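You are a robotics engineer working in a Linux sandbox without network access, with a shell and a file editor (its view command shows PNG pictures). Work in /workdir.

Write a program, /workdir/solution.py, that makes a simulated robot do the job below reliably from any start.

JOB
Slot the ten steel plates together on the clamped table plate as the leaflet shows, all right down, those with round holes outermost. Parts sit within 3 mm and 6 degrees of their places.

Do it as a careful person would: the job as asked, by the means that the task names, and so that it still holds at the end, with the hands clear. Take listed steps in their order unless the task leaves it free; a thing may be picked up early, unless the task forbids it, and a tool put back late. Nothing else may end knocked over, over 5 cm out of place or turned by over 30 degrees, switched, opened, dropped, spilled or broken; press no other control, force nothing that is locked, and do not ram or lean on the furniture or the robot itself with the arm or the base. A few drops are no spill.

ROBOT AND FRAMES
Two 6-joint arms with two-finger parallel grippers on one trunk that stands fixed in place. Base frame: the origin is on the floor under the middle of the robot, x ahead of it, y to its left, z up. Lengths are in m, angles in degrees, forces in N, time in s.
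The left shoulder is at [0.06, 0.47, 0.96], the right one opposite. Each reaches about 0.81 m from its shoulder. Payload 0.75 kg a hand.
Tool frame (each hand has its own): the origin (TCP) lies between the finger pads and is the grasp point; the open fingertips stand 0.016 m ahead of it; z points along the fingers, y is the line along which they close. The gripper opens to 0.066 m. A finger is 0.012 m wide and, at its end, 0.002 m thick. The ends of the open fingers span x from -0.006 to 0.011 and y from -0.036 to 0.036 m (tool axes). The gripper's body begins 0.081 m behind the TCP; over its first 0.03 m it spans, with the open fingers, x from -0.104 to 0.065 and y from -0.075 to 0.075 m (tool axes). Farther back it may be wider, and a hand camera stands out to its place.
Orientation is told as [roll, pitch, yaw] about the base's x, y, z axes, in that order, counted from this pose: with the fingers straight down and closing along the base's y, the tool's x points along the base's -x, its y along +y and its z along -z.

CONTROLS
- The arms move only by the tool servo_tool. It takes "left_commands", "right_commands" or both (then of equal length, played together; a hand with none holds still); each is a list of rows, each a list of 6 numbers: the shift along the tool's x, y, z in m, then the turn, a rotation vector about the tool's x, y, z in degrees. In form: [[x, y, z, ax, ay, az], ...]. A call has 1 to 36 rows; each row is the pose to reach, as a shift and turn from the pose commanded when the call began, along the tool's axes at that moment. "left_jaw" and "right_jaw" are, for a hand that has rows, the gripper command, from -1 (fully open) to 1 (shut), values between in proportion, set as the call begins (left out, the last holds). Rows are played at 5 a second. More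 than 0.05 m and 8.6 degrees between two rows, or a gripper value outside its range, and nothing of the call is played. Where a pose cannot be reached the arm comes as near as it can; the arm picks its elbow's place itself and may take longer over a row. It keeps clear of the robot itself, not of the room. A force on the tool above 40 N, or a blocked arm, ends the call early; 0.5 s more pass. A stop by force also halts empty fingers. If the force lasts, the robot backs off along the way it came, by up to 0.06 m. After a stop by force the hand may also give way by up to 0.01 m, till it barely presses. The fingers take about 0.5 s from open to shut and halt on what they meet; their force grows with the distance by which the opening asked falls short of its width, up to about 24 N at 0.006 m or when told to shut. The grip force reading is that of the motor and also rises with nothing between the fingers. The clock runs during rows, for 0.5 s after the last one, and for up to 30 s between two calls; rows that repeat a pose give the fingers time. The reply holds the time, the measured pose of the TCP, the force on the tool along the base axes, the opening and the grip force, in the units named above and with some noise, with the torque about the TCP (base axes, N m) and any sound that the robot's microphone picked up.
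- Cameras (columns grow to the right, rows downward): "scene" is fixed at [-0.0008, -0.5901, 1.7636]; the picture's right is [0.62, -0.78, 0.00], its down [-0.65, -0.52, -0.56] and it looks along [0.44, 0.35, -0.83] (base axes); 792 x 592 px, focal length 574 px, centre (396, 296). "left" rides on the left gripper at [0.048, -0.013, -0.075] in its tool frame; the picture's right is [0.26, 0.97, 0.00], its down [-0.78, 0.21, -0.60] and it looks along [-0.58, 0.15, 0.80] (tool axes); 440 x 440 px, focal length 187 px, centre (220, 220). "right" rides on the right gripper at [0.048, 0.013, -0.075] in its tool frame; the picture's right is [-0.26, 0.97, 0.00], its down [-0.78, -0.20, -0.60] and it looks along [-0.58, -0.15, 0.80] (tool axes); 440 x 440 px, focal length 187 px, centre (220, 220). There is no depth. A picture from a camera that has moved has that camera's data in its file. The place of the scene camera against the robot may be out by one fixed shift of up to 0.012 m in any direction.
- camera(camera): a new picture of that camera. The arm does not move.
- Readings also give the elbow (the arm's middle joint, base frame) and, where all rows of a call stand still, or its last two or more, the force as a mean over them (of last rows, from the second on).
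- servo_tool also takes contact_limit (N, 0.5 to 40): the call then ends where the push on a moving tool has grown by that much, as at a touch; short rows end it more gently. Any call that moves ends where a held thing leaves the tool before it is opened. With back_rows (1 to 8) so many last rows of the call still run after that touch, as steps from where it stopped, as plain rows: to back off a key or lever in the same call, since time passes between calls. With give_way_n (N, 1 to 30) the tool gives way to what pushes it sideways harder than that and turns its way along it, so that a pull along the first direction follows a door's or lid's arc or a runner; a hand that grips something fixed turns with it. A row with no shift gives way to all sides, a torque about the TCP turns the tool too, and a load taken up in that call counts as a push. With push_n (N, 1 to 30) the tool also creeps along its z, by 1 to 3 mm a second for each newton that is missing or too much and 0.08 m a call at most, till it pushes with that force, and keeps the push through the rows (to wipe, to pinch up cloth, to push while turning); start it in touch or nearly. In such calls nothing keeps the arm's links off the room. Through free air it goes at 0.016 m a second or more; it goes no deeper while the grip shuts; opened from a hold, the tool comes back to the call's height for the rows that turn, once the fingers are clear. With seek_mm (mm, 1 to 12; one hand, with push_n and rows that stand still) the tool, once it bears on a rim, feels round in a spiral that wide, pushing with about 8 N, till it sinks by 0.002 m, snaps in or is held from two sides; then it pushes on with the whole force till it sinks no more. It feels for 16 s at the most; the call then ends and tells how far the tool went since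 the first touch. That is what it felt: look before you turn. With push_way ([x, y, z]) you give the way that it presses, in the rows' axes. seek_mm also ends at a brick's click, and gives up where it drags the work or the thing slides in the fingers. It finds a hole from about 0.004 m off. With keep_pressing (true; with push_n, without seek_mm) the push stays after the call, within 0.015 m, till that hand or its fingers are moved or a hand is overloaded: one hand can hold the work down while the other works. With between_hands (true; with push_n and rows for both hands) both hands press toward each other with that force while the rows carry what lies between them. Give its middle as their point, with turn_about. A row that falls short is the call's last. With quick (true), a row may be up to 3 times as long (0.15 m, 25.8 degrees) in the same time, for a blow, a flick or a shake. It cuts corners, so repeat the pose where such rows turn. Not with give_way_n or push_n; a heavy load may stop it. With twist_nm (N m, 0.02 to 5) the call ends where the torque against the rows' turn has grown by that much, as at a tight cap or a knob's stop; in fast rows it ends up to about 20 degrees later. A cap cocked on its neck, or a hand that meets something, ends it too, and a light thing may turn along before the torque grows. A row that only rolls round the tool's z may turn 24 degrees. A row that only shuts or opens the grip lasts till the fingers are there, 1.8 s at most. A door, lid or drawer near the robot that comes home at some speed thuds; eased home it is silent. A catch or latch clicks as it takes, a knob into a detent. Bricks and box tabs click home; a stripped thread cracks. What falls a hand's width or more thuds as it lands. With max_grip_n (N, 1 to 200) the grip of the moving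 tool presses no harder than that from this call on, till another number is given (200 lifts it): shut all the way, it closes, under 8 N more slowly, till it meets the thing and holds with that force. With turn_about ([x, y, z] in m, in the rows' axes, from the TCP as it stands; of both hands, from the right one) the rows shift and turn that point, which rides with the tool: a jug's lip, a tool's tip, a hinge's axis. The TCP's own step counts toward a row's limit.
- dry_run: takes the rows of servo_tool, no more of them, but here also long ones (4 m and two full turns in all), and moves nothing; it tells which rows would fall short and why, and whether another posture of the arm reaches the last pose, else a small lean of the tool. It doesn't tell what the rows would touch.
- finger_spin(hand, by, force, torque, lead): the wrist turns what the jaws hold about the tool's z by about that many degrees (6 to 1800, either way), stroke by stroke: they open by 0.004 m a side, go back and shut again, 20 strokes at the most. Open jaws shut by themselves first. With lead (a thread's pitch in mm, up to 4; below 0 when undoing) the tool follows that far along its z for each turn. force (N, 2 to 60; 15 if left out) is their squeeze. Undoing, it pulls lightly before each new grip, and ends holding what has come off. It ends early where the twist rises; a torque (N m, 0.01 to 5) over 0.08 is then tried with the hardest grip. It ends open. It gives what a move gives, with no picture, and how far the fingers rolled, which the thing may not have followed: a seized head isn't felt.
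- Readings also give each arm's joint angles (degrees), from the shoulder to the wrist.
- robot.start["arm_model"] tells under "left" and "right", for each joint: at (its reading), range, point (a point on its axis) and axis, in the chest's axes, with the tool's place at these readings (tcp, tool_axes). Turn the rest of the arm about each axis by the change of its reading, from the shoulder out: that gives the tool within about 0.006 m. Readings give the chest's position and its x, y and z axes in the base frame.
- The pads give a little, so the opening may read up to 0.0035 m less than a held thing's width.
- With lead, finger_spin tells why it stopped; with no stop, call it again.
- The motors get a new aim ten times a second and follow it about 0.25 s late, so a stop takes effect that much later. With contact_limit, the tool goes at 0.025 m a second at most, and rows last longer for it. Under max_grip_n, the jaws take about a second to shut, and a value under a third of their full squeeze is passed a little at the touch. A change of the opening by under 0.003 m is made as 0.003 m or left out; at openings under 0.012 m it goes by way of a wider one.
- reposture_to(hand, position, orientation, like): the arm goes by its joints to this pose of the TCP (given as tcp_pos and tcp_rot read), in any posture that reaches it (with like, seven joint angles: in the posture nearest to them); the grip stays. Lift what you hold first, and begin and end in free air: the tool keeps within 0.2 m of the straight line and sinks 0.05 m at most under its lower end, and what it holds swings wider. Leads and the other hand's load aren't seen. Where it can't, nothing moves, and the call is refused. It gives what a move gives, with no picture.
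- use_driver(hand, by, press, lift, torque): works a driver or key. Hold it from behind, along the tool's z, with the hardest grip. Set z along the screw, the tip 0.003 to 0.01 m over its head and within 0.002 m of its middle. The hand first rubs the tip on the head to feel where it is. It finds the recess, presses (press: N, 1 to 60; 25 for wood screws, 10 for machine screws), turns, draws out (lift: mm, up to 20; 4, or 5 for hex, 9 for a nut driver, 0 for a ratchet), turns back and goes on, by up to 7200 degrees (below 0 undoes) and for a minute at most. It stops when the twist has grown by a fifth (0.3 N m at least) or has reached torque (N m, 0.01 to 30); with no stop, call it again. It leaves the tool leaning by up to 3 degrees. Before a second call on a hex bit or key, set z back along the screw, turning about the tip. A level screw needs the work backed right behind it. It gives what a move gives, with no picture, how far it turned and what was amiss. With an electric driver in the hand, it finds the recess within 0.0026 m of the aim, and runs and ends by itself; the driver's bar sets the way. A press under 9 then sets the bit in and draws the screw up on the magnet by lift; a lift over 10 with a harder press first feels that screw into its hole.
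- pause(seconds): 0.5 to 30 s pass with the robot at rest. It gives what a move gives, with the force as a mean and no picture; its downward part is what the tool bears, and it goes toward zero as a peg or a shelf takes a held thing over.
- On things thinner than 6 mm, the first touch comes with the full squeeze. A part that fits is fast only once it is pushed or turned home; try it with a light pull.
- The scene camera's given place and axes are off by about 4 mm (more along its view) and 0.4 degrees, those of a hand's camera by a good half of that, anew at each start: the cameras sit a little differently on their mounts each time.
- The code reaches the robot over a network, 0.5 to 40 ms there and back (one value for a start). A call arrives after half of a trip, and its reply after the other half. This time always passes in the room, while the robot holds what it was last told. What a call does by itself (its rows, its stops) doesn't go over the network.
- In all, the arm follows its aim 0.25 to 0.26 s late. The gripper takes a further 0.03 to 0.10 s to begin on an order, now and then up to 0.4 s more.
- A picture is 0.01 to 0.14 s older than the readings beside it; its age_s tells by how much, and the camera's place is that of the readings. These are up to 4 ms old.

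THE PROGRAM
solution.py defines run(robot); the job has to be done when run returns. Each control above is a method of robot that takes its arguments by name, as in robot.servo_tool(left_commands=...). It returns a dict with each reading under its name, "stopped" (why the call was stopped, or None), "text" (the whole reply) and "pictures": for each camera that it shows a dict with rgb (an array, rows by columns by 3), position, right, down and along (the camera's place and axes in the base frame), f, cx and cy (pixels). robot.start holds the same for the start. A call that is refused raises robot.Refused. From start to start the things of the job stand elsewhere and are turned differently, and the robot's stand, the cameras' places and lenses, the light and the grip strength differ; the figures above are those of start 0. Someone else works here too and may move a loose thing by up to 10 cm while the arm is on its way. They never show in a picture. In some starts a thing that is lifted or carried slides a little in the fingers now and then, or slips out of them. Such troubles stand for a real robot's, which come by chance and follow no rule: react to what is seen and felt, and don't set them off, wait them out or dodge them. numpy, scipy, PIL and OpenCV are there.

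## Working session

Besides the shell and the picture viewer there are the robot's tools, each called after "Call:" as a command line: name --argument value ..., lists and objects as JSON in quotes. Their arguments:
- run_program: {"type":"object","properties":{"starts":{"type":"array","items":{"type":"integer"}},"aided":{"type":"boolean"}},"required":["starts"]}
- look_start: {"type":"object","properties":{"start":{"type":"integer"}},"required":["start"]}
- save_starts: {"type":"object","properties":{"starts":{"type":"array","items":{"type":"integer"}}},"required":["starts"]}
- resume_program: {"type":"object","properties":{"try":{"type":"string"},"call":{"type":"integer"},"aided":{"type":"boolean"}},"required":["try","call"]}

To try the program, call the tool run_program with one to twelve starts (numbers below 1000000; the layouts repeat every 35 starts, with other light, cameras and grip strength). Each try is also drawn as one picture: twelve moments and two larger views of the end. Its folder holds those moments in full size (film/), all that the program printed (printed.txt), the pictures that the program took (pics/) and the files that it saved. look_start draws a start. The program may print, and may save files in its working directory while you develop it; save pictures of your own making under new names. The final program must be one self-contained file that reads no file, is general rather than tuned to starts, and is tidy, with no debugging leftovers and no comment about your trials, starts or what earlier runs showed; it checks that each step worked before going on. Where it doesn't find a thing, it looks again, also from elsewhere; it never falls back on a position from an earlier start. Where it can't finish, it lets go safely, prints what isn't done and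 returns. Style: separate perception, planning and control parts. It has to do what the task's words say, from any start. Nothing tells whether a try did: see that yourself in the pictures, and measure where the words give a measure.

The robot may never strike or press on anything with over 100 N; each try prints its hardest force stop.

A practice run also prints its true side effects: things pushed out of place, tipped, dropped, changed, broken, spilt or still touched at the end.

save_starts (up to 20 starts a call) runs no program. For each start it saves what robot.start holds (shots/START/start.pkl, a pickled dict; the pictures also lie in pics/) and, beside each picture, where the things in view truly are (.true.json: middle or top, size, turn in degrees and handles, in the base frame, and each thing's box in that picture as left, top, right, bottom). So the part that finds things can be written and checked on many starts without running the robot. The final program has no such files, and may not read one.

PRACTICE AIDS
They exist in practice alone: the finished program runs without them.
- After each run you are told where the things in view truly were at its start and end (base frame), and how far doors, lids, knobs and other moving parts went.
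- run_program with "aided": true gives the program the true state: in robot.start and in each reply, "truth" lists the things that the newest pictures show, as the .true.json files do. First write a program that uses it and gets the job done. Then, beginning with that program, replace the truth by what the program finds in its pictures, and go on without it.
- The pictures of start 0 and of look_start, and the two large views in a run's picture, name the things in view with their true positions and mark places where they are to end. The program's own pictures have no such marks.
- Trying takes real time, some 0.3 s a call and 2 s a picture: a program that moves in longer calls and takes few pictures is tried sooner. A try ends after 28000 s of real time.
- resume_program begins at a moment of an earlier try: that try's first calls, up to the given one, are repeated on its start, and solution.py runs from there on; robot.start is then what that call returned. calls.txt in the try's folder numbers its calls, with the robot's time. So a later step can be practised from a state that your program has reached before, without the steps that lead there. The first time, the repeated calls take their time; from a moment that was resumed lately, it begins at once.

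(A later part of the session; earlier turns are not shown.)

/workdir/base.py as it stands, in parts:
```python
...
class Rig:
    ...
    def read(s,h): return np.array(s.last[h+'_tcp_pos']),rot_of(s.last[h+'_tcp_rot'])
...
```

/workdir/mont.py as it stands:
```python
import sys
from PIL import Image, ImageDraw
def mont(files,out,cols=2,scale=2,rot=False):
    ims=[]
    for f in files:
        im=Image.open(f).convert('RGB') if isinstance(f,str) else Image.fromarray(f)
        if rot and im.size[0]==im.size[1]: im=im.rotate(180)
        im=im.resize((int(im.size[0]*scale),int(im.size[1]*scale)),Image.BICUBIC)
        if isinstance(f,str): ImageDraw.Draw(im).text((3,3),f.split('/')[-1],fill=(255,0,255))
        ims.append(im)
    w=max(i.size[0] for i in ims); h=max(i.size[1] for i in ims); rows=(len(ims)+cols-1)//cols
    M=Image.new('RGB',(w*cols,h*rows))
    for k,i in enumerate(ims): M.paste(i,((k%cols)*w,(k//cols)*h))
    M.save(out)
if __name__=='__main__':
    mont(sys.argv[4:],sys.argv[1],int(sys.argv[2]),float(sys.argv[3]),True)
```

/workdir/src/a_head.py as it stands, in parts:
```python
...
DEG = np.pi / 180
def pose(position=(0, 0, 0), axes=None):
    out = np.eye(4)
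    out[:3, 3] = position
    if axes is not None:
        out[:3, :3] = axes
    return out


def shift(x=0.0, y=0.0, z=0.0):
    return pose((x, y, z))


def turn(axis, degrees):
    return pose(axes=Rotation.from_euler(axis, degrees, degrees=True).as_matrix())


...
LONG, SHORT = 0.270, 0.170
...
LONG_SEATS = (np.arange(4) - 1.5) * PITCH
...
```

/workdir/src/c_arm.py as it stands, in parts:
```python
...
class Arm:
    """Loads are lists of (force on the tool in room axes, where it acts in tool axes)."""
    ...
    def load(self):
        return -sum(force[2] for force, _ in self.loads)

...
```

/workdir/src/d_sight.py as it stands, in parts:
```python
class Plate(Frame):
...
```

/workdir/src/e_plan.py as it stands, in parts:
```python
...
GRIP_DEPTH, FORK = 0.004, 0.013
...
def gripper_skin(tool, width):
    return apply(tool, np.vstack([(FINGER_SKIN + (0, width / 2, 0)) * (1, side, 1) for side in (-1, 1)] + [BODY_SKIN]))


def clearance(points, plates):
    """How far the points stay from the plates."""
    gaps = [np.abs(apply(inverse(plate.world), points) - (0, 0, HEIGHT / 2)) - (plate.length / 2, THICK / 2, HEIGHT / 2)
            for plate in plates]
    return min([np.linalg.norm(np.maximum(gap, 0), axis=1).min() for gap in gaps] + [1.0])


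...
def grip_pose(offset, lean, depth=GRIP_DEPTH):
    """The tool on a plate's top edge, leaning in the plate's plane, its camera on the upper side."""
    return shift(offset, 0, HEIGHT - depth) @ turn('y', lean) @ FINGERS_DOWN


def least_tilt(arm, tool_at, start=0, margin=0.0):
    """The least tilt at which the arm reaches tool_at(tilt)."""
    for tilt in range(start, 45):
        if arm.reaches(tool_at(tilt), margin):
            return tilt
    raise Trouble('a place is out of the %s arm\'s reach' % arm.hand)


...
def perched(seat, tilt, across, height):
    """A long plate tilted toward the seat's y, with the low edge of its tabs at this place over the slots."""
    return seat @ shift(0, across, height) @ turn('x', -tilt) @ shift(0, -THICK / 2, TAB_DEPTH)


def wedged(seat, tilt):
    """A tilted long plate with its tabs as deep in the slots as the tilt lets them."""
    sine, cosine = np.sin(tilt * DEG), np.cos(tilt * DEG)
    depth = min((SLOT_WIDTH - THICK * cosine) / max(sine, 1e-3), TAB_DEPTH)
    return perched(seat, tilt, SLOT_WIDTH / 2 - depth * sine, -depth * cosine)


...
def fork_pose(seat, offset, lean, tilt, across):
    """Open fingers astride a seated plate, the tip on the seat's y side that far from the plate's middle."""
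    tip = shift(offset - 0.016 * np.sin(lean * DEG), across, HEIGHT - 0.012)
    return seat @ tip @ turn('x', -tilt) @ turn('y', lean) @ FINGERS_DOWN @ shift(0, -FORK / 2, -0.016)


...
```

View /workdir/runs/012_start2/film.png

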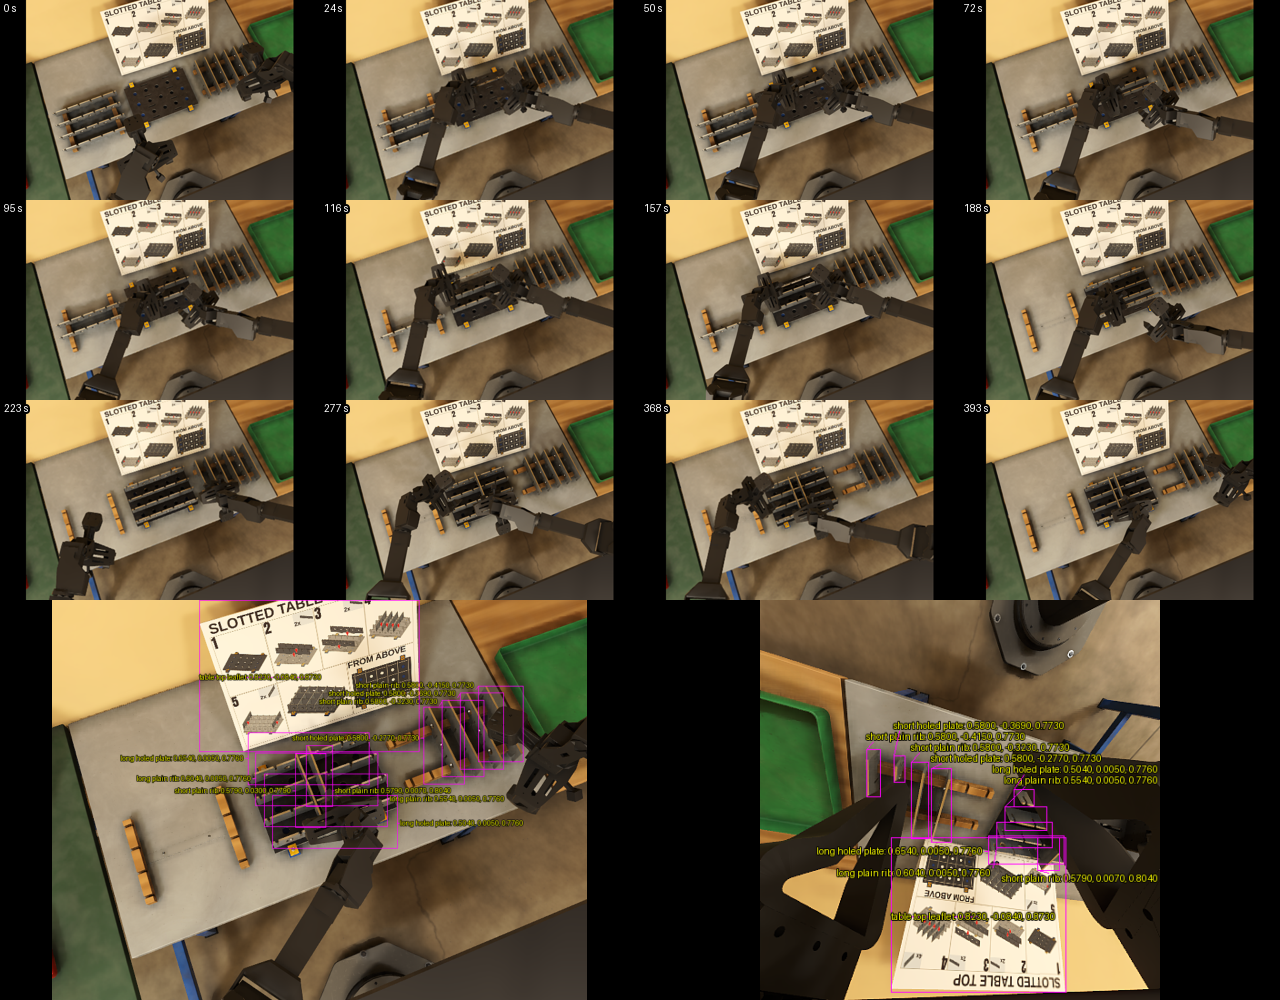

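```bash
cd /workdir && cut -c1-150 runs/012_start2/log.txt | sed -n 216,400p | grep -v "^ *File\|^ *~\|^ *\^"
```

```text
> watch
#36  r surprise [ 0.9  2.8 -1.4  0.2  1.   1.7] sup 0.55 l surprise [ 3.6 -3.8  4.3  0.3  0.4  0.1] sup 0.65
      plate moved [-0.3 -1.3 -0.8 -0.2 -0.2  0.1] sup [0.69 0.65] off [-1.1 -5.1 58.4 -0.3 -1.2  1.8] tabs [[-4.7, 51.4], [-1.6, 53.5]] t 3.6
> slot_in
> align
   go r [0.4 0.8 0.8 0.  0.1 0.3] q [  55.   60.   39.  -40.   60. -112.] F [3.2, 5.3, 1.3] w 0.0038
#37  r surprise [ 0.3 -0.5 -0.1 -0.1  0.1 -0.2] sup 0.55 l surprise [ 0.7 -0.8  0.5 -0.1 -0.1 -0. ] sup 0.64
      plate moved [-0.1 -0.  -0.1 -0.   0.  -0. ] sup [0.67 0.75] off [-0.6 -0.5 32.5  0.  -0.2  0.1] tabs [[1.5, 26.4], [1.6, 26.6]] t 3.0
> press
   go r [ 2.2  0.8 18.3  0.2 -1.5 -0.1] q [  55.   61.   41.  -43.   58. -109.] F [-2.4, -0.8, 14.5] w 0.0038
#38  r surprise [0.4 0.4 0.1 0.  0.5 0.2] sup 0.49 l surprise [ 0.2  0.1  0.3 -0.1  0.2 -0. ] sup 0.58
      plate moved [-0.8  0.7  4.4  1.1  3.3 -0.1] sup [0.65 0.71] off [-4.2 -0.7 23.7  0.9  4.3  0. ] tabs [[1.3, 21.5], [1.4, 13.9]] t 3.0
> align
   go r [ 1.2  1.3  1.   0.2 -0.3  0.2] q [  54.   62.   36.  -36.   62. -115.] F [-14.2, -19.9, -2.6] w 0.0038
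#39  r surprise [0.  0.8 1.  0.  0.3 0.1] sup 0.63 l surprise [ 0.8 -0.3  0.3  0.2  0.2 -0. ] sup 0.67
      plate moved [-0.3 -0.5  0.5 -1.   0.5 -0. ] sup [0.69 0.71] off [-1.5 -3.  34.5 -1.2  0.5  0.2] tabs [[-1.3, 28.9], [-1.0, 28.0]] t 3.2
   go r [0.2 0.3 1.1 0.3 0.1 0.1] q [  54.   62.   34.  -35.   63. -117.] F [-14.2, -19.7, -1.5] w 0.0038
> press
   go r [ 3.5  2.2 20.1  0.7 -1.5  0. ] q [  54.   63.   35.  -37.   61. -114.] F [4.3, 7.3, 14.3] w 0.0038
#40  r surprise [-2.9  1.  -1.3  0.  -1.4  0.2] sup 0.53 l surprise [-0.5 -0.5  0.2  0.1 -0.1  0.1] sup 0.55
      plate moved [-2.7  0.7  2.3  1.   1.3  0.1] sup [0.69 0.72] off [-5.6 -3.3 23.5  0.3  4.3  0.3] tabs [[-1.6, 21.3], [-1.0, 13.8]] t 2.9
> align
   go r [ 1.6  2.7  0.1 -0.3  0.9  0.3] q [  54.   64.   29.  -32.   66. -120.] F [-14.2, -19.1, -1.1] w 0.0038
#41  r surprise [-0.5  1.   0.4  0.1 -0.1  0.2] sup 0.62 l surprise [ 0.4 -0.1 -0.3  0.   0.   0.1] sup 0.68
      plate moved [ 0.2 -0.7  0.4 -1.   1.8 -0.1] sup [0.68 0.74] off [-0.3 -4.7 32.2 -0.9  1.   0.5] tabs [[-3.2, 27.1], [-2.3, 25.4]] t 3.1
   go r [ 0.8  1.5  1.   0.4 -0.3  0.2] q [  53.   66.   26.  -31.   68. -121.] F [-14.3, -19.2, -0.6] w 0.0038
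   go r [ 0.8  1.5  1.   0.4 -0.3  0.2] q [  53.   66.   26.  -31.   68. -121.] F [-13.5, -18.8, -2.7] w 0.0038
   go r [ 0.5  0.7  1.  -0.2  0.2 -0.2] q [  53.   67.   23.  -31.   70. -122.] F [-12.4, -16.0, -1.6] w 0.0038
> press
   go r [-0.3 -2.1 -1.  -0.1 -0.2 -0.5] q [  53.   68.   28.  -32.   65. -119.] F [3.7, 5.9, 6.0] w 0.0038
#42  r surprise [1.1 1.7 1.1 0.1 0.8 0.3] sup 0.71 l surprise [-0.5  0.4  0.2 -0.1 -0.1 -0. ] sup 0.70
      plate moved [ 0.2 -0.1  0.3 -0.1  0.5  0. ] sup [0.79 0.67] off [-0.1  0.4 -0.1 -0.2 -0.1 -0.2] tabs [[2.5, -6.2], [2.3, -6.0]] t 3.0
> let_go
> withdraw
   go r [ 0.6 -0.8 -0.9 -0.1 -0.2  0.1] q [  52.   60.   37.  -30.   61. -118.] F [15.2, 21.3, -1.8] w 0.0217
#43  r surprise [0.8 0.  0.9 0.1 0.1 0.1] sup 0.68 l surprise [-0.2  0.1  0.  -0.  -0.1 -0. ] sup 0.70
      plate moved [ 0.1  0.4 -0.1  0.  -0.1 -0. ] sup [0.74 0.69] off [ 0.1  0.4 -0.1  0.  -0.1 -0. ] tabs [[2.5, -6.2], [2.4, -6.0]] t 3.0
   TRUTH short plain rib [0.58, -0.001, 0.804] 0.0 0 [0.779, 0.829] mine [579.92  -0.41 803.86] tilt 0.1
   go r [-0.6 -0.  -3.5  0.   0.4  0.1] q [  54.   54.   37.  -36.   65. -117.] F [-1.4, -3.3, -5.2] w 0.0217
> take
   go l [-0.9  0.5 -3.   0.1 -0.1  0.2] q [  54.   60.   38.  -37.   61. -115.] F [3.5, -5.3, 3.7] w 0.0261
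#44  l surprise [-2.  -4.  -2.2 -0.1  0.1 -0.5] sup 0.68
      plate moved [ 0.1 -0.   0.  -0.2 -0.1  0. ] sup [0.73] off [ 0.2 30.4 24.9 -0.1 -0.2 -0. ] tabs [[32.4, 18.7], [32.3, 19.0]] t 1.5
   go l [ 0.  -0.6 -0.3  0.1 -0.   0.1] q [  54.   63.   40.  -39.   58. -112.] F [3.4, -3.9, 2.8] w 0.0261
#45  l surprise [-0.4 -0.1 -0.   0.   0.1  0. ] sup 0.67
      plate moved [-0.1  0.   0.4  0.  -0.1  0. ] sup [0.78] off [ 0.1 30.4 25.2 -0.1 -0.2 -0. ] tabs [[32.4, 19.0], [32.4, 19.4]] t 1.8
   go l [ 0.4  1.6 -2.5  0.3  0.3  0.1] q [  54.   63.   40.  -38.   58. -112.] F [2.8, -5.0, -3.9] w 0.0261
> close_on
> carry
   go l [ 2.  -0.1  3.7 -0.4 -0.4  0.2] q [  54.   60.   38.  -37.   61. -115.] F [-1.6, 3.0, -6.4] w 0.0038
   go l [ 0.3 -0.2 -0.2  0.3 -0.1  0.3] q [  52.   51.   52.  -38.   57. -113.] F [12.9, -17.9, -5.1] w 0.0038
> watch
#46  l surprise [ 0.3  0.2 -0.3 -0.1  0.1  0. ] sup 0.65 r surprise [ 1.6 -0.6  7.2  1.3 -0.9  0.1] sup 0.63
      plate moved [ 0.9  0.1 -0.7  0.1 -0.4 -0.1] sup [0.68 0.68] off [ 0.2 -0.2 83.9 -0.1 -0.4  0.2] tabs [[1.6, 77.5], [1.9, 78.2]] t 3.4
> slot_in
> align
   go l [1.2 1.3 0.8 0.2 0.1 0.4] q [  52.   53.   53.  -40.   54. -110.] F [2.2, -4.2, 1.3] w 0.0038
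#47  l surprise [-0.6 -0.6 -0.4  0.1 -0.   0. ] sup 0.65 r surprise [ 0.5  0.4  0.4  0.3 -0.2 -0.1] sup 0.65
      plate moved [ 0.1 -0.  -0.2 -0.1 -0.1 -0. ] sup [0.71 0.65] off [-0.4 -1.2 57.1 -0.3 -0.2  0.4] tabs [[0.4, 50.9], [1.1, 51.2]] t 2.9
   go l [-0.3  1.7 -1.3  0.3 -0.1  0.2] q [  52.   52.   55.  -41.   53. -110.] F [13.3, -16.5, -5.1] w 0.0038
   go l [ 0.5 -0.9 -0.1 -0.4 -0.3  0. ] q [  52.   53.   54.  -41.   53. -109.] F [-10.7, 12.3, -1.6] w 0.0038
   go l [ 1.2 -1.6  3.6 -0.4 -0.3  0.1] q [  52.   53.   54.  -41.   54. -110.] F [-11.6, 15.4, -2.0] w 0.0038
   go l [-0.5 -0.5 -1.  -0.   0.2 -0.3] q [  52.   53.   54.  -40.   53. -110.] F [-2.0, 1.5, 0.1] w 0.0038
   go l [ 0.2 -0.7  0.9 -0.1 -0.1 -0.2] q [  52.   52.   54.  -41.   53. -110.] F [-9.7, 12.5, -2.0] w 0.0038
> align
   go l [ 0.3 -0.6  0.9 -0.1 -0.1 -0.2] q [  52.   55.   55.  -42.   51. -108.] F [1.2, -3.6, 1.4] w 0.0038
#48  l surprise [-0.4  0.2 -0.4 -0.  -0.1  0. ] sup 0.66 r surprise [-0.4  0.  -0.5  0.1 -0.1 -0. ] sup 0.67
      plate moved [-0.  -0.1  0.  -0.  -0.3  0.1] sup [0.71 0.59] off [-0.   0.6 31.6  0.1 -0.1 -0.1] tabs [[2.8, 25.6], [2.5, 25.7]] t 3.0
   go l [-0.1  0.6 -1.2 -0.   0.2 -0.2] q [  52.   55.   55.  -42.   51. -107.] F [0.6, -2.7, 0.6] w 0.0038
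> press
   go l [-0.1  0.1 -2.3  0.1  0.3  0. ] q [  52.   56.   55.  -43.   50. -106.] F [-8.8, 12.5, 0.6] w 0.0038
#49  l surprise [-0.1  0.1 -0.5 -0.   0.1  0.1] sup 0.69 r surprise [ 0.8  0.1  0.3 -0.1  0.2  0. ] sup 0.67
      plate moved [-0.   0.2 -0.1  0.1  0.  -0.2] sup [0.85 0.55] off [ 0.5 -0.1 14.8  0.  -0.4 -0.1] tabs [[2.0, 8.5], [1.9, 9.2]] t 2.9
> let_go
> withdraw
   go l [-0.7 -0.4  0.9 -0.3 -0.2 -0. ] q [  52.   52.   55.  -41.   53. -109.] F [-1.8, 2.8, -4.5] w 0.0217
#50  l surprise [0.1 0.2 0.2 0.  0.1 0. ] sup 0.70 r surprise [-0.1  0.1  0.2 -0.1  0.  -0. ] sup 0.67
      plate moved [ 0.3 -0.3 -0.1 -0.2  0.1 -0. ] sup [0.8  0.55] off [ 0.3 -0.3 -0.1 -0.2  0.1 -0. ] tabs [[1.7, -6.0], [1.6, -6.2]] t 2.7
   TRUTH short plain rib [0.58, 0.03, 0.779] 0.0 0 [0.754, 0.804] mine [579.64  30.25 778.9 ] tilt 0.2
   go l [-0.3 -0.7  2.  -0.3 -0.5  0.1] q [  52.   48.   51.  -38.   59. -115.] F [-2.8, 2.8, -5.1] w 0.0217
=== plate [ 0.58 -0.23  0.75] to 4
> take
   go r [ 1.3  1.8  3.3  0.2 -0.2 -0.2] q [ 36.  30. 103. -65.  25. -91.] F [1.6, 1.1, 3.7] w 0.0261
#51  r surprise [-0.3 -0.2 -0.3  0.1 -0.1  0. ] sup 0.67
      plate moved [ 0.1 -0.   0.1 -0.1  0.  -0. ] sup [0.72] off [  0.1 231.  -30.9  -0.1   0.   -0. ] tabs [[233.0, -36.9], [233.0, -36.9]] t 1.5
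   go r [ 1.  -0.5  2.1  0.2 -0.2 -0.1] q [ 36.  35. 103. -78.  23. -78.] F [0.9, 0.7, 2.1] w 0.0261
#52  r surprise [ 0.2 -0.8  0.2 -0.1 -0.2 -0.2] sup 0.68
      plate moved [-0.2  0.   0.5 -0.1  0.   0. ] sup [0.7] off [ -0.1 231.  -30.4  -0.2   0.    0. ] tabs [[233.0, -36.4], [233.0, -36.5]] t 1.5
   go r [-0.3 -1.   0.3 -0.1  0.2  0. ] q [ 36.  35. 103. -76.  23. -79.] F [-6.8, -4.0, 2.2] w 0.0261
> close_on
> carry
   go r [ 0.1  0.6  0.2 -0.   0.1  0.5] q [ 36.  31. 103. -68.  24. -88.] F [-0.1, -0.3, -8.5] w 0.0038
   go r [ 0.8 -0.6  1.5 -0.   0.  -0.2] q [  55.   59.   37.  -39.   63. -115.] F [-13.8, -20.0, -3.3] w 0.0038
> watch
#53  r surprise [-0.2  0.  -0.2 -0.1  0.2 -0. ] sup 0.68 l surprise [-0.8  0.7 -0.8  0.2 -0.1  0.1] sup 0.71
      plate moved [-0.4 -0.2 -0.5 -0.3  0.2 -0.1] sup [0.72 0.59] off [-0.9  0.6 60.6 -0.2  0.  -0.3] tabs [[2.9, 54.6], [2.3, 54.6]] t 2.7
> slot_in
> align
   go r [-0.5 -0.   1.1  0.1 -0.3 -0.3] q [  55.   60.   40.  -41.   60. -111.] F [3.3, 4.6, 1.2] w 0.0038
#54  r surprise [ 0.2 -0.1 -0.2 -0.   0.1 -0.1] sup 0.69 l surprise [ 1.  -1.1  0.1 -0.2 -0.3 -0.2] sup 0.67
      plate moved [-0.1  0.  -0.5  0.1  0.1  0.1] sup [0.66 0.7 ] off [ 0.   0.4 32.5 -0.   0.2 -0.3] tabs [[2.6, 26.7], [2.1, 26.3]] t 2.8
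> press
   go r [-0.4 -2.1 -0.4 -0.5 -0.2  0. ] q [  55.   63.   41.  -42.   58. -110.] F [-6.0, -6.2, 4.5] w 0.0038
#55  r surprise [ 0.5 -0.3 -0.1 -0.1  0.4 -0.2] sup 0.69 l surprise [ 0.  -0.2 -0.2 -0.   0.  -0. ] sup 0.67
      plate moved [-0.1  0.1  0.5  0.   0.1  0. ] sup [0.74 0.64] off [-0.   3.2 -0.2  0.7 -0.1 -0.1] tabs [[5.3, -6.3], [5.2, -6.1]] t 3.0
> let_go
> withdraw
   go r [-0.1  0.1 -3.1 -0.6  0.   0.2] q [  55.   60.   38.  -40.   62. -114.] F [-1.8, -2.2, -5.6] w 0.0217
#56  r surprise [ 0.8 -0.4 -0.4  0.1  0.3  0.1] sup 0.68 l surprise [ 0.1 -0.2  0.   0.1 -0.   0. ] sup 0.67
      plate moved [-0.1 -0.9 -0.5 -4.3 -0.1 -0.2] sup [0.77 0.5 ] off [-0.1 -0.9 -0.5 -4.3 -0.1 -0.2] tabs [[0.8, -6.8], [0.5, -6.5]] t 3.2
   TRUTH short plain rib [0.58, -0.003, 0.804] 0.0 0 [0.779, 0.829] mine [580.2   -1.01 803.42] tilt 4.3
   go r [ 1.2 -0.3 -0.3 -0.3  0.1  0.5] q [  54.   54.   36.  -36.   65. -118.] F [-2.7, -2.7, -5.9] w 0.0217
> take
   go l [-0.2 -2.6  3.4 -0.7 -0.1 -0. ] q [  54.   60.   36.  -37.   63. -117.] F [-12.5, 18.1, 0.0] w 0.0258
#57  l surprise [ 0.3  0.1  0.  -0.1  0.  -0.2] sup 0.70
      plate moved [ 0.1  0.1  0.   0.  -0.   0.1] sup [0.52] off [-0.  79.2 24.5 -4.3 -0.2 -0.1] tabs [[80.8, 18.2], [80.6, 18.5]] t 1.6
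   go l [ 0.8 -2.   3.  -0.7 -0.2 -0.1] q [  54.   64.   36.  -39.   61. -114.] F [-5.6, 7.2, 1.6] w 0.0258
#58  l surprise [-0.   0.1 -0.5  0.   0.  -0. ] sup 0.71
      plate moved [ 0.2 -0.1  0.6  0.   0.   0. ] sup [0.53] off [ 0.1 79.2 25.1 -4.2 -0.2 -0.1] tabs [[80.8, 18.8], [80.6, 19.1]] t 1.6
   go l [-1.3  2.2 -4.8  1.   0.4 -0.2] q [  54.   65.   36.  -39.   62. -115.] F [0.6, -3.2, 2.0] w 0.0258
> close_on
> carry
1226, in run2
    H.take(p,g); H.carry(seat); H.slot_in(seat,others); H.see_standing(p); tell(robot,p)
    def g(*a,**k): say('>',name); return f(*a,**k)
    arm.move(in_reach(arm, shift(z=0.03) @ start, back), speed=0.04, loads=self.loads(), free=False)
    _move(a,*T,**kw); say('   go',a.hand[0],fmt(wdiff(T[-1],a.tool)),'q',np.degrees(a.angles).round(0),'F',a.reply[a.hand+'_wrist_force'],'w',a.width)
    way = self.track(path, self.loads if loads is None else loads, braced, **options)
    q0=a.angles; way=_track(a,path,loads,braced,**kw); q=a.angles
    self.send(commands + commands[-1:] * 2, **options)
    raise Trouble('the %s arm was stopped: %s' % (self.hand, self.reply['stopped']))
<run_path>.Trouble: the left arm was stopped: stopped in row 6 (left hand): the force on the tool passed its limit at 40 N (the readings are from afte
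```

```bash
cd /workdir && cut -c1-175 runs/012_start3/log.txt | awk '/=== plate \[0.55/{p=1} p' | grep -v "^ *File\|^ *~\|^ *\^\|> steer" | head -60;  cut -c1-150 runs/012_start4/log.txt | tail -42 | grep -v "^ *~\|^ *\^"; grep TRUTH runs/012_start[34]/log.txt | cut -c1-150
```

```text
=== plate [0.55 0.31 0.75] to [0.5  0.01 0.75]
> take
   go l [-1.7  1.3 -1.9  0.3  0.  -0.1] q [ 5. 37. 85. 35. 57. 75.] F [1.9, -0.4, 2.6] w 0.026
#29  l surprise [ 0.3  0.1 -0.1 -0.   0.   0.1] sup 0.00
      plate moved [-0.   0.1  0.  -0.1 -0.  -0. ] sup [0.63] off [305.  -48.9  -6.   -0.1  -0.   -0. ] tabs [[-46.9, -12.0], [-46.9, -12.0]] t 1.3
   go l [-0.4  1.2 -0.5  0.1  0.2  0.4] q [ 5. 42. 85. 37. 53. 72.] F [-0.1, 1.2, 2.8] w 0.026
#30  l surprise [ 0.2  0.  -0.1  0.1 -0.  -0. ] sup 0.00
      plate moved [-0.   0.1  0.   0.   0.   0. ] sup [0.64] off [305.  -48.8  -5.9  -0.1   0.   -0. ] tabs [[-46.8, -11.9], [-46.8, -12.0]] t 1.3
   go l [-0.2  1.2 -0.6  0.2  0.2  0.4] q [ 5. 42. 85. 37. 53. 72.] F [-0.1, 0.7, 3.4] w 0.026
> close_on
> carry
   go l [-1.6  1.8 -2.6  0.6 -0.2  0. ] q [ 5. 38. 85. 35. 56. 74.] F [0.3, -0.9, -10.7] w 0.004
   go l [ 0.7  0.  -2.6  0.1 -0.   0.1] q [ 38.  48.  54.  27.  58. 117.] F [-14.2, 10.7, -3.9] w 0.004
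> watch
#31  l surprise [ 0.3  0.2  2.5  0.  -0.1 -0.2] sup 0.63 r surprise [-0.6 -0.7  0.4  0.  -0.  -0.1] sup 0.71
      plate moved [-0.6 -0.2 -0.5 -0.1  0.2  0. ] sup [0.63 0.65] off [-0.3 -1.3 84.4 -0.3  0.1 -0.2] tabs [[0.8, 78.4], [0.6, 78.3]] t 3.5
   TRUTH long holed plate [0.508, 0.005, 0.86] -90.0 0 [0.832, 0.888] mine [506.17   4.75 860.37] tilt 0.3
> set_down
   go l [-1.5  1.6 -9.5  0.4  0.8  0.1] q [ 40.  49.  67.  28.  40. 111.] F [8.6, -6.2, -5.3] w 0.0037
#32  l surprise [-0.3 -0.8 -0.5 -0.  -0.2  0.1] sup 0.60 r surprise [-0.2  1.   0.2  0.4 -0.5  0.4] sup 0.70
      plate moved [ 0.5 -0.   1.   0.1 -0.1 -0. ] sup [0.65 0.77] off [ 1.7  1.1 13.  -6.5 -0.6  0.2] tabs [[2.2, 6.3], [2.6, 7.3]] t 2.9
   go l [-0.1  0.1 -0.2  0.2  0.   0.2] q [ 40.  49.  67.  28.  39. 110.] F [-1.9, 1.9, -3.7] w 0.0037
   go l [ 1.5  0.4  0.2 -0.3  0.5 -0.2] q [ 40.  49.  69.  29.  36. 108.] F [6.2, -1.2, 7.0] w 0.0037
> drag_in
   go l [ 1.2 -1.2  4.6 -0.2 -0.3 -0.1] q [ 41.  49.  69.  29.  35. 108.] F [6.5, 2.8, 9.0] w 0.004
#33  l surprise [-0.8 -0.8  0.4  0.1 -0.3  0.1] sup 0.60 r surprise [-0.4  0.2 -0.   0.  -0.1 -0. ] sup 0.69
      plate moved [ 0.5 -0.4 -0.1 -0.6 -0.3  0.1] sup [0.65 0.75] off [ -1.6  -0.8   6.  -10.   -0.2   0.1] tabs [[-0.0, -0.4], [0.2, -0.1]] t 2.7
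   go l [ 1.4 -0.9  4.3 -0.4 -0.2 -0.1] q [ 41.  48.  70.  30.  34. 106.] F [8.5, -4.8, 10.9] w 0.004
#34  l surprise [-0.2 -0.7  0.1  0.   0.1 -0. ] sup 0.61 r surprise [-0.3 -0.  -0.   0.  -0.1 -0. ] sup 0.69
      plate moved [ 0.4  0.1 -0.1  0.2 -0.6  0.1] sup [0.65 0.75] off [ -1.5  -0.6   5.9 -10.1  -0.2   0.1] tabs [[0.3, -0.5], [0.4, -0.2]] t 3.6
   go l [ 0.6  1.6 -0.8 -0.3  0.4  0.2] q [ 40.  48.  70.  31.  34. 105.] F [1.7, -6.2, 5.2] w 0.0037
   go l [ 1.6 -2.1  4.4 -0.4 -0.1  0.1] q [ 41.  48.  71.  31.  34. 105.] F [12.0, 0.0, 9.3] w 0.004
#35  l surprise [ 0.   0.4 -0.1 -0.1 -0.  -0. ] sup 0.61 r surprise [-0.   0.1 -0.   0.  -0.   0. ] sup 0.69
      plate moved [ 0.4 -0.2  0.2 -0.3 -0.7  0. ] sup [0.66 0.76] off [ -1.6  -1.2   6.1 -10.7  -0.2   0.2] tabs [[-0.5, -0.3], [-0.2, 0.1]] t 2.7
   go l [ 1.7 -0.7  4.2 -0.3  0.2 -0. ] q [ 40.  48.  71.  33.  33. 104.] F [3.9, -1.3, 9.5] w 0.004
#36  l surprise [-0.2 -0.8  0.1 -0.   0.  -0.1] sup 0.61 r surprise [-0.2 -0.1 -0.   0.  -0.1  0. ] sup 0.69
      plate moved [ 0.3  0.2 -0.   0.3 -0.5 -0.1] sup [0.65 0.77] off [ -1.4  -0.4   5.9 -10.3  -0.2  -0.2] tabs [[0.6, -0.6], [0.3, -0.1]] t 2.8
   go l [10.4  8.8 -0.2  0.  -0.6  0.8] q [ 39.  48.  71.  33.  33. 103.] F [-1.9, 1.6, -0.4] w 0.0037
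   go l [-3.  -7.5  4.1 -0.4 -0.7 -0.8] q [ 41.  48.  72.  34.  32. 102.] F [11.6, -1.5, 7.3] w 0.004
#37  l surprise [-0.1  0.1  0.2  0.   0.  -0.1] sup 0.59 r surprise [0.1 0.1 0.  0.  0.  0. ] sup 0.68
      plate moved [ 0.5 -0.4  0.3 -0.7 -0.8  0. ] sup [0.66 0.79] off [ -7.4   3.3   6.5 -11.8  -0.3  -0.8] tabs [[4.7, -0.1], [3.4, 0.5]] t 2.7
   go l [ 4.1 -0.1  4.1 -0.9 -0.1  0.2] q [40. 48. 72. 37. 32. 99.] F [5.5, -9.9, 7.8] w 0.0037
#38  l surprise [-0.4 -1.3  0.3 -0.3 -0.1 -0.1] sup 0.62 r surprise [-0.2 -0.2  0.   0.  -0.1  0. ] sup 0.70
      plate moved [ 0.5  0.9 -0.2  1.3 -1.3 -0.2] sup [0.63 0.78] off [ -1.6  -2.4   6.4 -10.1  -0.2   0.1] tabs [[-1.6, -0.1], [-1.3, 0.3]] t 2.8
Traceback (most recent call last):
<run_path>.Trouble: the tabs of a long plate did not go into their slots

   go r [-0.4 -1.4 -0.9 -0.2  0.5 -0.2] q [ 39.  36.  94. -57.  31. -98.] F [4.6, 2.9, -7.7] w 0.0035
   go r [ 0.2 -0.4  0.4  0.2  0.   0. ] q [  53.   59.   36.  -36.   64. -119.] F [-12.0, -18.4, -2.7] w 0.0035
> watch
#39  r surprise [ 2.4  0.9  3.1 -0.5  0.   0.1] sup 0.35 l surprise [ 7.9 -0.5 11.1 -1.1 -0.9  0.3] sup 0.49
      plate moved [-0.9 -7.4 -0.7 -7.4  0.  -0.2] sup [0.82 0.39] off [-3.4 -7.9 62.8 -8.2  0.  -0.1] tabs [[-6.7, 56.6], [-6.8, 56.6]] t 2.9
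#40  r surprise [ 0.  -0.5  0.6 -0.1  0.2  0.1] sup 0.36 l surprise [ 0.5 -0.4  0.6 -0.1 -0.3  0. ] sup 0.49
      plate moved [-0.6 -7.4 -1.1 -7.4  0.3 -0.2] sup [0.81 0.44] off [-2.9 -7.4 62.8 -8.1  0.2 -0. ] tabs [[-6.2, 56.8], [-6.3, 56.4]] t 4.4
> slot_in
> align
   go r [ 0.6 -0.3  2.1  0.4 -0.5 -0.1] q [  55.   68.   23.  -39.   73. -124.] F [-8.1, -11.6, -1.0] w 0.0035
#41  r surprise [-0.9 -2.2  0.9  0.2  0.1  0.4] sup 0.31 l surprise [-0.3 -0.8 -0.   0.1 -0.1 -0.1] sup 0.48
      plate moved [-0.1 -0.1 -0.5 -0.1  0.  -0. ] sup [0.8  0.52] off [-0.1  1.6 34.9 -0.7  0.4  0.3] tabs [[3.3, 29.2], [3.8, 28.5]] t 2.9
98, in run
    try: run2(robot)
  File "solution.py", line 1226, in run2
    H.take(p,g); H.carry(seat); H.slot_in(seat,others); H.see_standing(p); tell(robot,p)
  File "solution.py", line 1185, in g
    def g(*a,**k): say('>',name); return f(*a,**k)
  File "solution.py", line 1131, in slot_in
    self.align(shift(z=tops + 0.007) @ seat, (0.0008, 0.0008, 0.003))
  File "solution.py", line 1185, in g
    def g(*a,**k): say('>',name); return f(*a,**k)
  File "solution.py", line 987, in align
    self.bring(place, speed=0.03)
  File "solution.py", line 971, in bring
    self.arm.move(*[place @ inverse(self.plate.local) for place in places], **options)
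  File "solution.py", line 1175, in move
    _move(a,*T,**kw); say('   go',a.hand[0],fmt(wdiff(T[-1],a.tool)),'q',np.degrees(a.angles).round(0),'F',a.reply[a.hand+'_wrist_force'],'w',a.width)
  File "solution.py", line 707, in move
    path = self.joint_path(tools, speed, braced)
  File "solution.py", line 698, in joint_path
    raise Trouble('the %s arm does not reach that far' % self.hand)
<run_path>.Trouble: the right arm does not reach that far

runs/012_start3/log.txt:   TRUTH long plain rib [0.6, 0.01, 0.832] -89.0 13 [0.8, 0.863] mine [599.88  10.5  831.44] tilt 13.0
runs/012_start3/log.txt:   TRUTH long plain rib [0.599, 0.005, 0.777] -90.0 14 [0.75, 0.805] mine [598.8    5.38 777.47] tilt 14.2
runs/012_start3/log.txt:   TRUTH long plain rib [0.605, 0.005, 0.776] -90.0 0 [0.748, 0.804] mine [604.62   5.41 776.41] tilt 0.5
runs/012_start3/log.txt:   TRUTH long plain rib [0.559, 0.007, 0.865] -90.0 5 [0.836, 0.894] mine [557.92   7.3  865.19] tilt 5.9
runs/012_start3/log.txt:   TRUTH long plain rib [0.551, 0.005, 0.777] -90.0 9 [0.749, 0.805] mine [550.91   5.29 776.99] tilt 9.3
runs/012_start3/log.txt:   TRUTH long plain rib [0.555, 0.005, 0.776] -90.0 0 [0.749, 0.804] mine [553.36   4.85 776.96] tilt 0.3
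runs/012_start3/log.txt:   TRUTH long holed plate [0.649, 0.064, 0.859] -90.0 20 [0.832, 0.887] mine [647.66  64.03 860.08] tilt 20.5
runs/012_start3/log.txt:   TRUTH long holed plate [0.647, 0.005, 0.778] -90.0 19 [0.75, 0.805] mine [646.4    4.83 778.42] tilt 19.8
runs/012_start3/log.txt:   TRUTH long holed plate [0.655, 0.005, 0.776] -90.0 0 [0.748, 0.804] mine [654.47   5.08 777.05] tilt 0.2
runs/012_start3/log.txt:   TRUTH long holed plate [0.508, 0.005, 0.86] -90.0 0 [0.832, 0.888] mine [506.17   4.75 860.37] tilt 0.3
runs/012_start4/log.txt:   TRUTH long plain rib [0.595, 0.009, 0.825] -91.0 14 [0.797, 0.853] mine [594.25   8.69 824.68] tilt 14.2
runs/012_start4/log.txt:   TRUTH long plain rib [0.597, 0.006, 0.777] -90.0 19 [0.751, 0.804] mine [596.59   5.49 777.27] tilt 19.4
runs/012_start4/log.txt:   TRUTH long plain rib [0.605, 0.006, 0.776] -90.0 0 [0.748, 0.804] mine [604.29   5.72 775.34] tilt 0.9
runs/012_start4/log.txt:   TRUTH long plain rib [0.551, 0.003, 0.86] -90.0 8 [0.832, 0.888] mine [550.27   2.74 861.38] tilt 8.7
runs/012_start4/log.txt:   TRUTH long plain rib [0.548, 0.005, 0.778] -90.0 15 [0.75, 0.806] mine [548.26   5.7  777.41] tilt 15.2
runs/012_start4/log.txt:   TRUTH long plain rib [0.555, 0.006, 0.776] -90.0 0 [0.748, 0.804] mine [554.47   5.49 776.6 ] tilt 1.1
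runs/012_start4/log.txt:   TRUTH long holed plate [0.649, 0.065, 0.859] -89.0 24 [0.831, 0.886] mine [646.96  65.31 858.73] tilt 24.1
runs/012_start4/log.txt:   TRUTH long holed plate [0.644, 0.006, 0.777] -90.0 25 [0.751, 0.803] mine [644.13   5.58 778.19] tilt 25.2
runs/012_start4/log.txt:   TRUTH long holed plate [0.655, 0.006, 0.776] -90.0 0 [0.748, 0.804] mine [655.68   3.35 776.18] tilt 2.9
runs/012_start4/log.txt:   TRUTH long holed plate [0.508, 0.002, 0.863] -90.0 1 [0.834, 0.893] mine [508.48   1.8  862.32] tilt 0.9
runs/012_start4/log.txt:   TRUTH long holed plate [0.501, 0.004, 0.781] -90.0 8 [0.753, 0.809] mine [501.73   3.66 779.69] tilt 7.9
runs/012_start4/log.txt:   TRUTH long holed plate [0.505, 0.005, 0.776] -90.0 0 [0.749, 0.804] mine [504.3    5.25 775.97] tilt 0.6
```

```bash
cd /workdir && cat > p3.py <<'E'
for f in 'a_head b_track c_arm d_sight e_plan'.split(): exec(open('src/%s.py'%f).read())
import pickle
np.set_printoptions(suppress=True,linewidth=220,precision=1)
class Rb: pass
r=Rb(); r.start=pickle.load(open('shots/2/start.pkl','rb')); L=Arm(r,'left'); R=Arm(r,'right')
T=pose((0.58,0.005,0.754)); seats=[T@shift(x)@turn('z',90) for x in LONG_SEATS]
rib=[Plate(seats[2],LONG,False)]
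print('far seat: along, lean, depth -> least tilt, clearance closed / fork at tilt, +4deg')
for along in (0.08,0.10,0.115):
  for lean in (10,20,26,32,38):
    out=''
    for depth in (0.004,-0.004):
        g=grip_pose(along,lean,depth)
        t=least_tilt(L,lambda t:perched(seats[3],t,0,0)@g,10,DEG)
        out+=' | d%+.0f tilt %d'%(depth*1000,t)+' %s'%np.array([1000*clearance(gripper_skin(wedged(seats[3],tt)@g,w),rib) for tt in(t,t+4) for w in(0.004,FORK)])
    print(along,lean,out)
print('righting: seat, offset -> tilt, clearance to nearer plate')
for k in (3,2,1):
  for off in (0.02,0.1):
    for lean in (20,32):
        t=least_tilt(L,lambda t:fork_pose(seats[k],off,lean,t,0.002),0,DEG)
        print(k,off,lean,t,np.array([1000*clearance(gripper_skin(fork_pose(seats[k],off,lean,t,a),w),[Plate(seats[k-1],LONG,False)]) for a,w in((0.002,FORK),(0.012,FORK),(0.006,0.026))]))
E
python3 p3.py; python3 mont.py v/a.png 2 1 runs/012_start2/f025_left.png runs/012_start2/f025_right.png
```

```text
far seat: along, lean, depth -> least tilt, clearance closed / fork at tilt, +4deg
0.08 10  | d+4 tilt 29 [0. 0. 0. 0.] | d-4 tilt 28 [2.9 0.  0.  0. ]
0.08 20  | d+4 tilt 24 [2.9 0.  0.  0. ] | d-4 tilt 24 [6.2 2.1 1.8 0. ]
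0.08 26  | d+4 tilt 22 [4.1 0.1 0.  0. ] | d-4 tilt 21 [8.6 4.6 4.1 0.2]
0.08 32  | d+4 tilt 20 [4.7 0.8 0.2 0. ] | d-4 tilt 20 [8.5 4.6 3.9 0.2]
0.08 38  | d+4 tilt 20 [2.7 0.  0.  0. ] | d-4 tilt 18 [9.2 5.4 4.6 0.9]
0.1 10  | d+4 tilt 26 [2.1 0.  0.  0. ] | d-4 tilt 25 [6.4 2.3 1.7 0. ]
0.1 20  | d+4 tilt 21 [6.4 2.2 1.7 0. ] | d-4 tilt 21 [9.6 5.6 5.1 1. ]
0.1 26  | d+4 tilt 19 [7.5 3.4 2.9 0. ] | d-4 tilt 19 [10.9  6.9  6.3  2.3]
0.1 32  | d+4 tilt 18 [7.1 3.  2.5 0. ] | d-4 tilt 17 [11.9  8.   7.3  3.4]
0.1 38  | d+4 tilt 17 [7.8 3.6 3.6 0. ] | d-4 tilt 16 [11.4  7.6  6.9  3.1]
0.115 10  | d+4 tilt 23 [5.6 1.7 1.  0. ] | d-4 tilt 23 [8.7 4.5 4.  0.2]
0.115 20  | d+4 tilt 19 [9.3 5.1 4.6 1.2] | d-4 tilt 19 [12.   7.9  7.4  3.2]
0.115 26  | d+4 tilt 17 [11.2  6.8  6.7  2.3] | d-4 tilt 17 [13.6  9.4  9.1  5. ]
0.115 32  | d+4 tilt 16 [11.8  7.7  7.4  3.4] | d-4 tilt 15 [15.3 11.1 11.   6.8]
0.115 38  | d+4 tilt 15 [12.6  8.3  8.3  4.1] | d-4 tilt 14 [15.8 11.8 11.6  7.3]
righting: seat, offset -> tilt, clearance to nearer plateTraceback (most recent call last):
  File "/workdir/p3.py", line 21, in <module>
    t=least_tilt(L,lambda t:fork_pose(seats[k],off,lean,t,0.002),0,DEG)
  File "<string>", line 50, in least_tilt
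Trouble: a place is out of the left arm's reach
```

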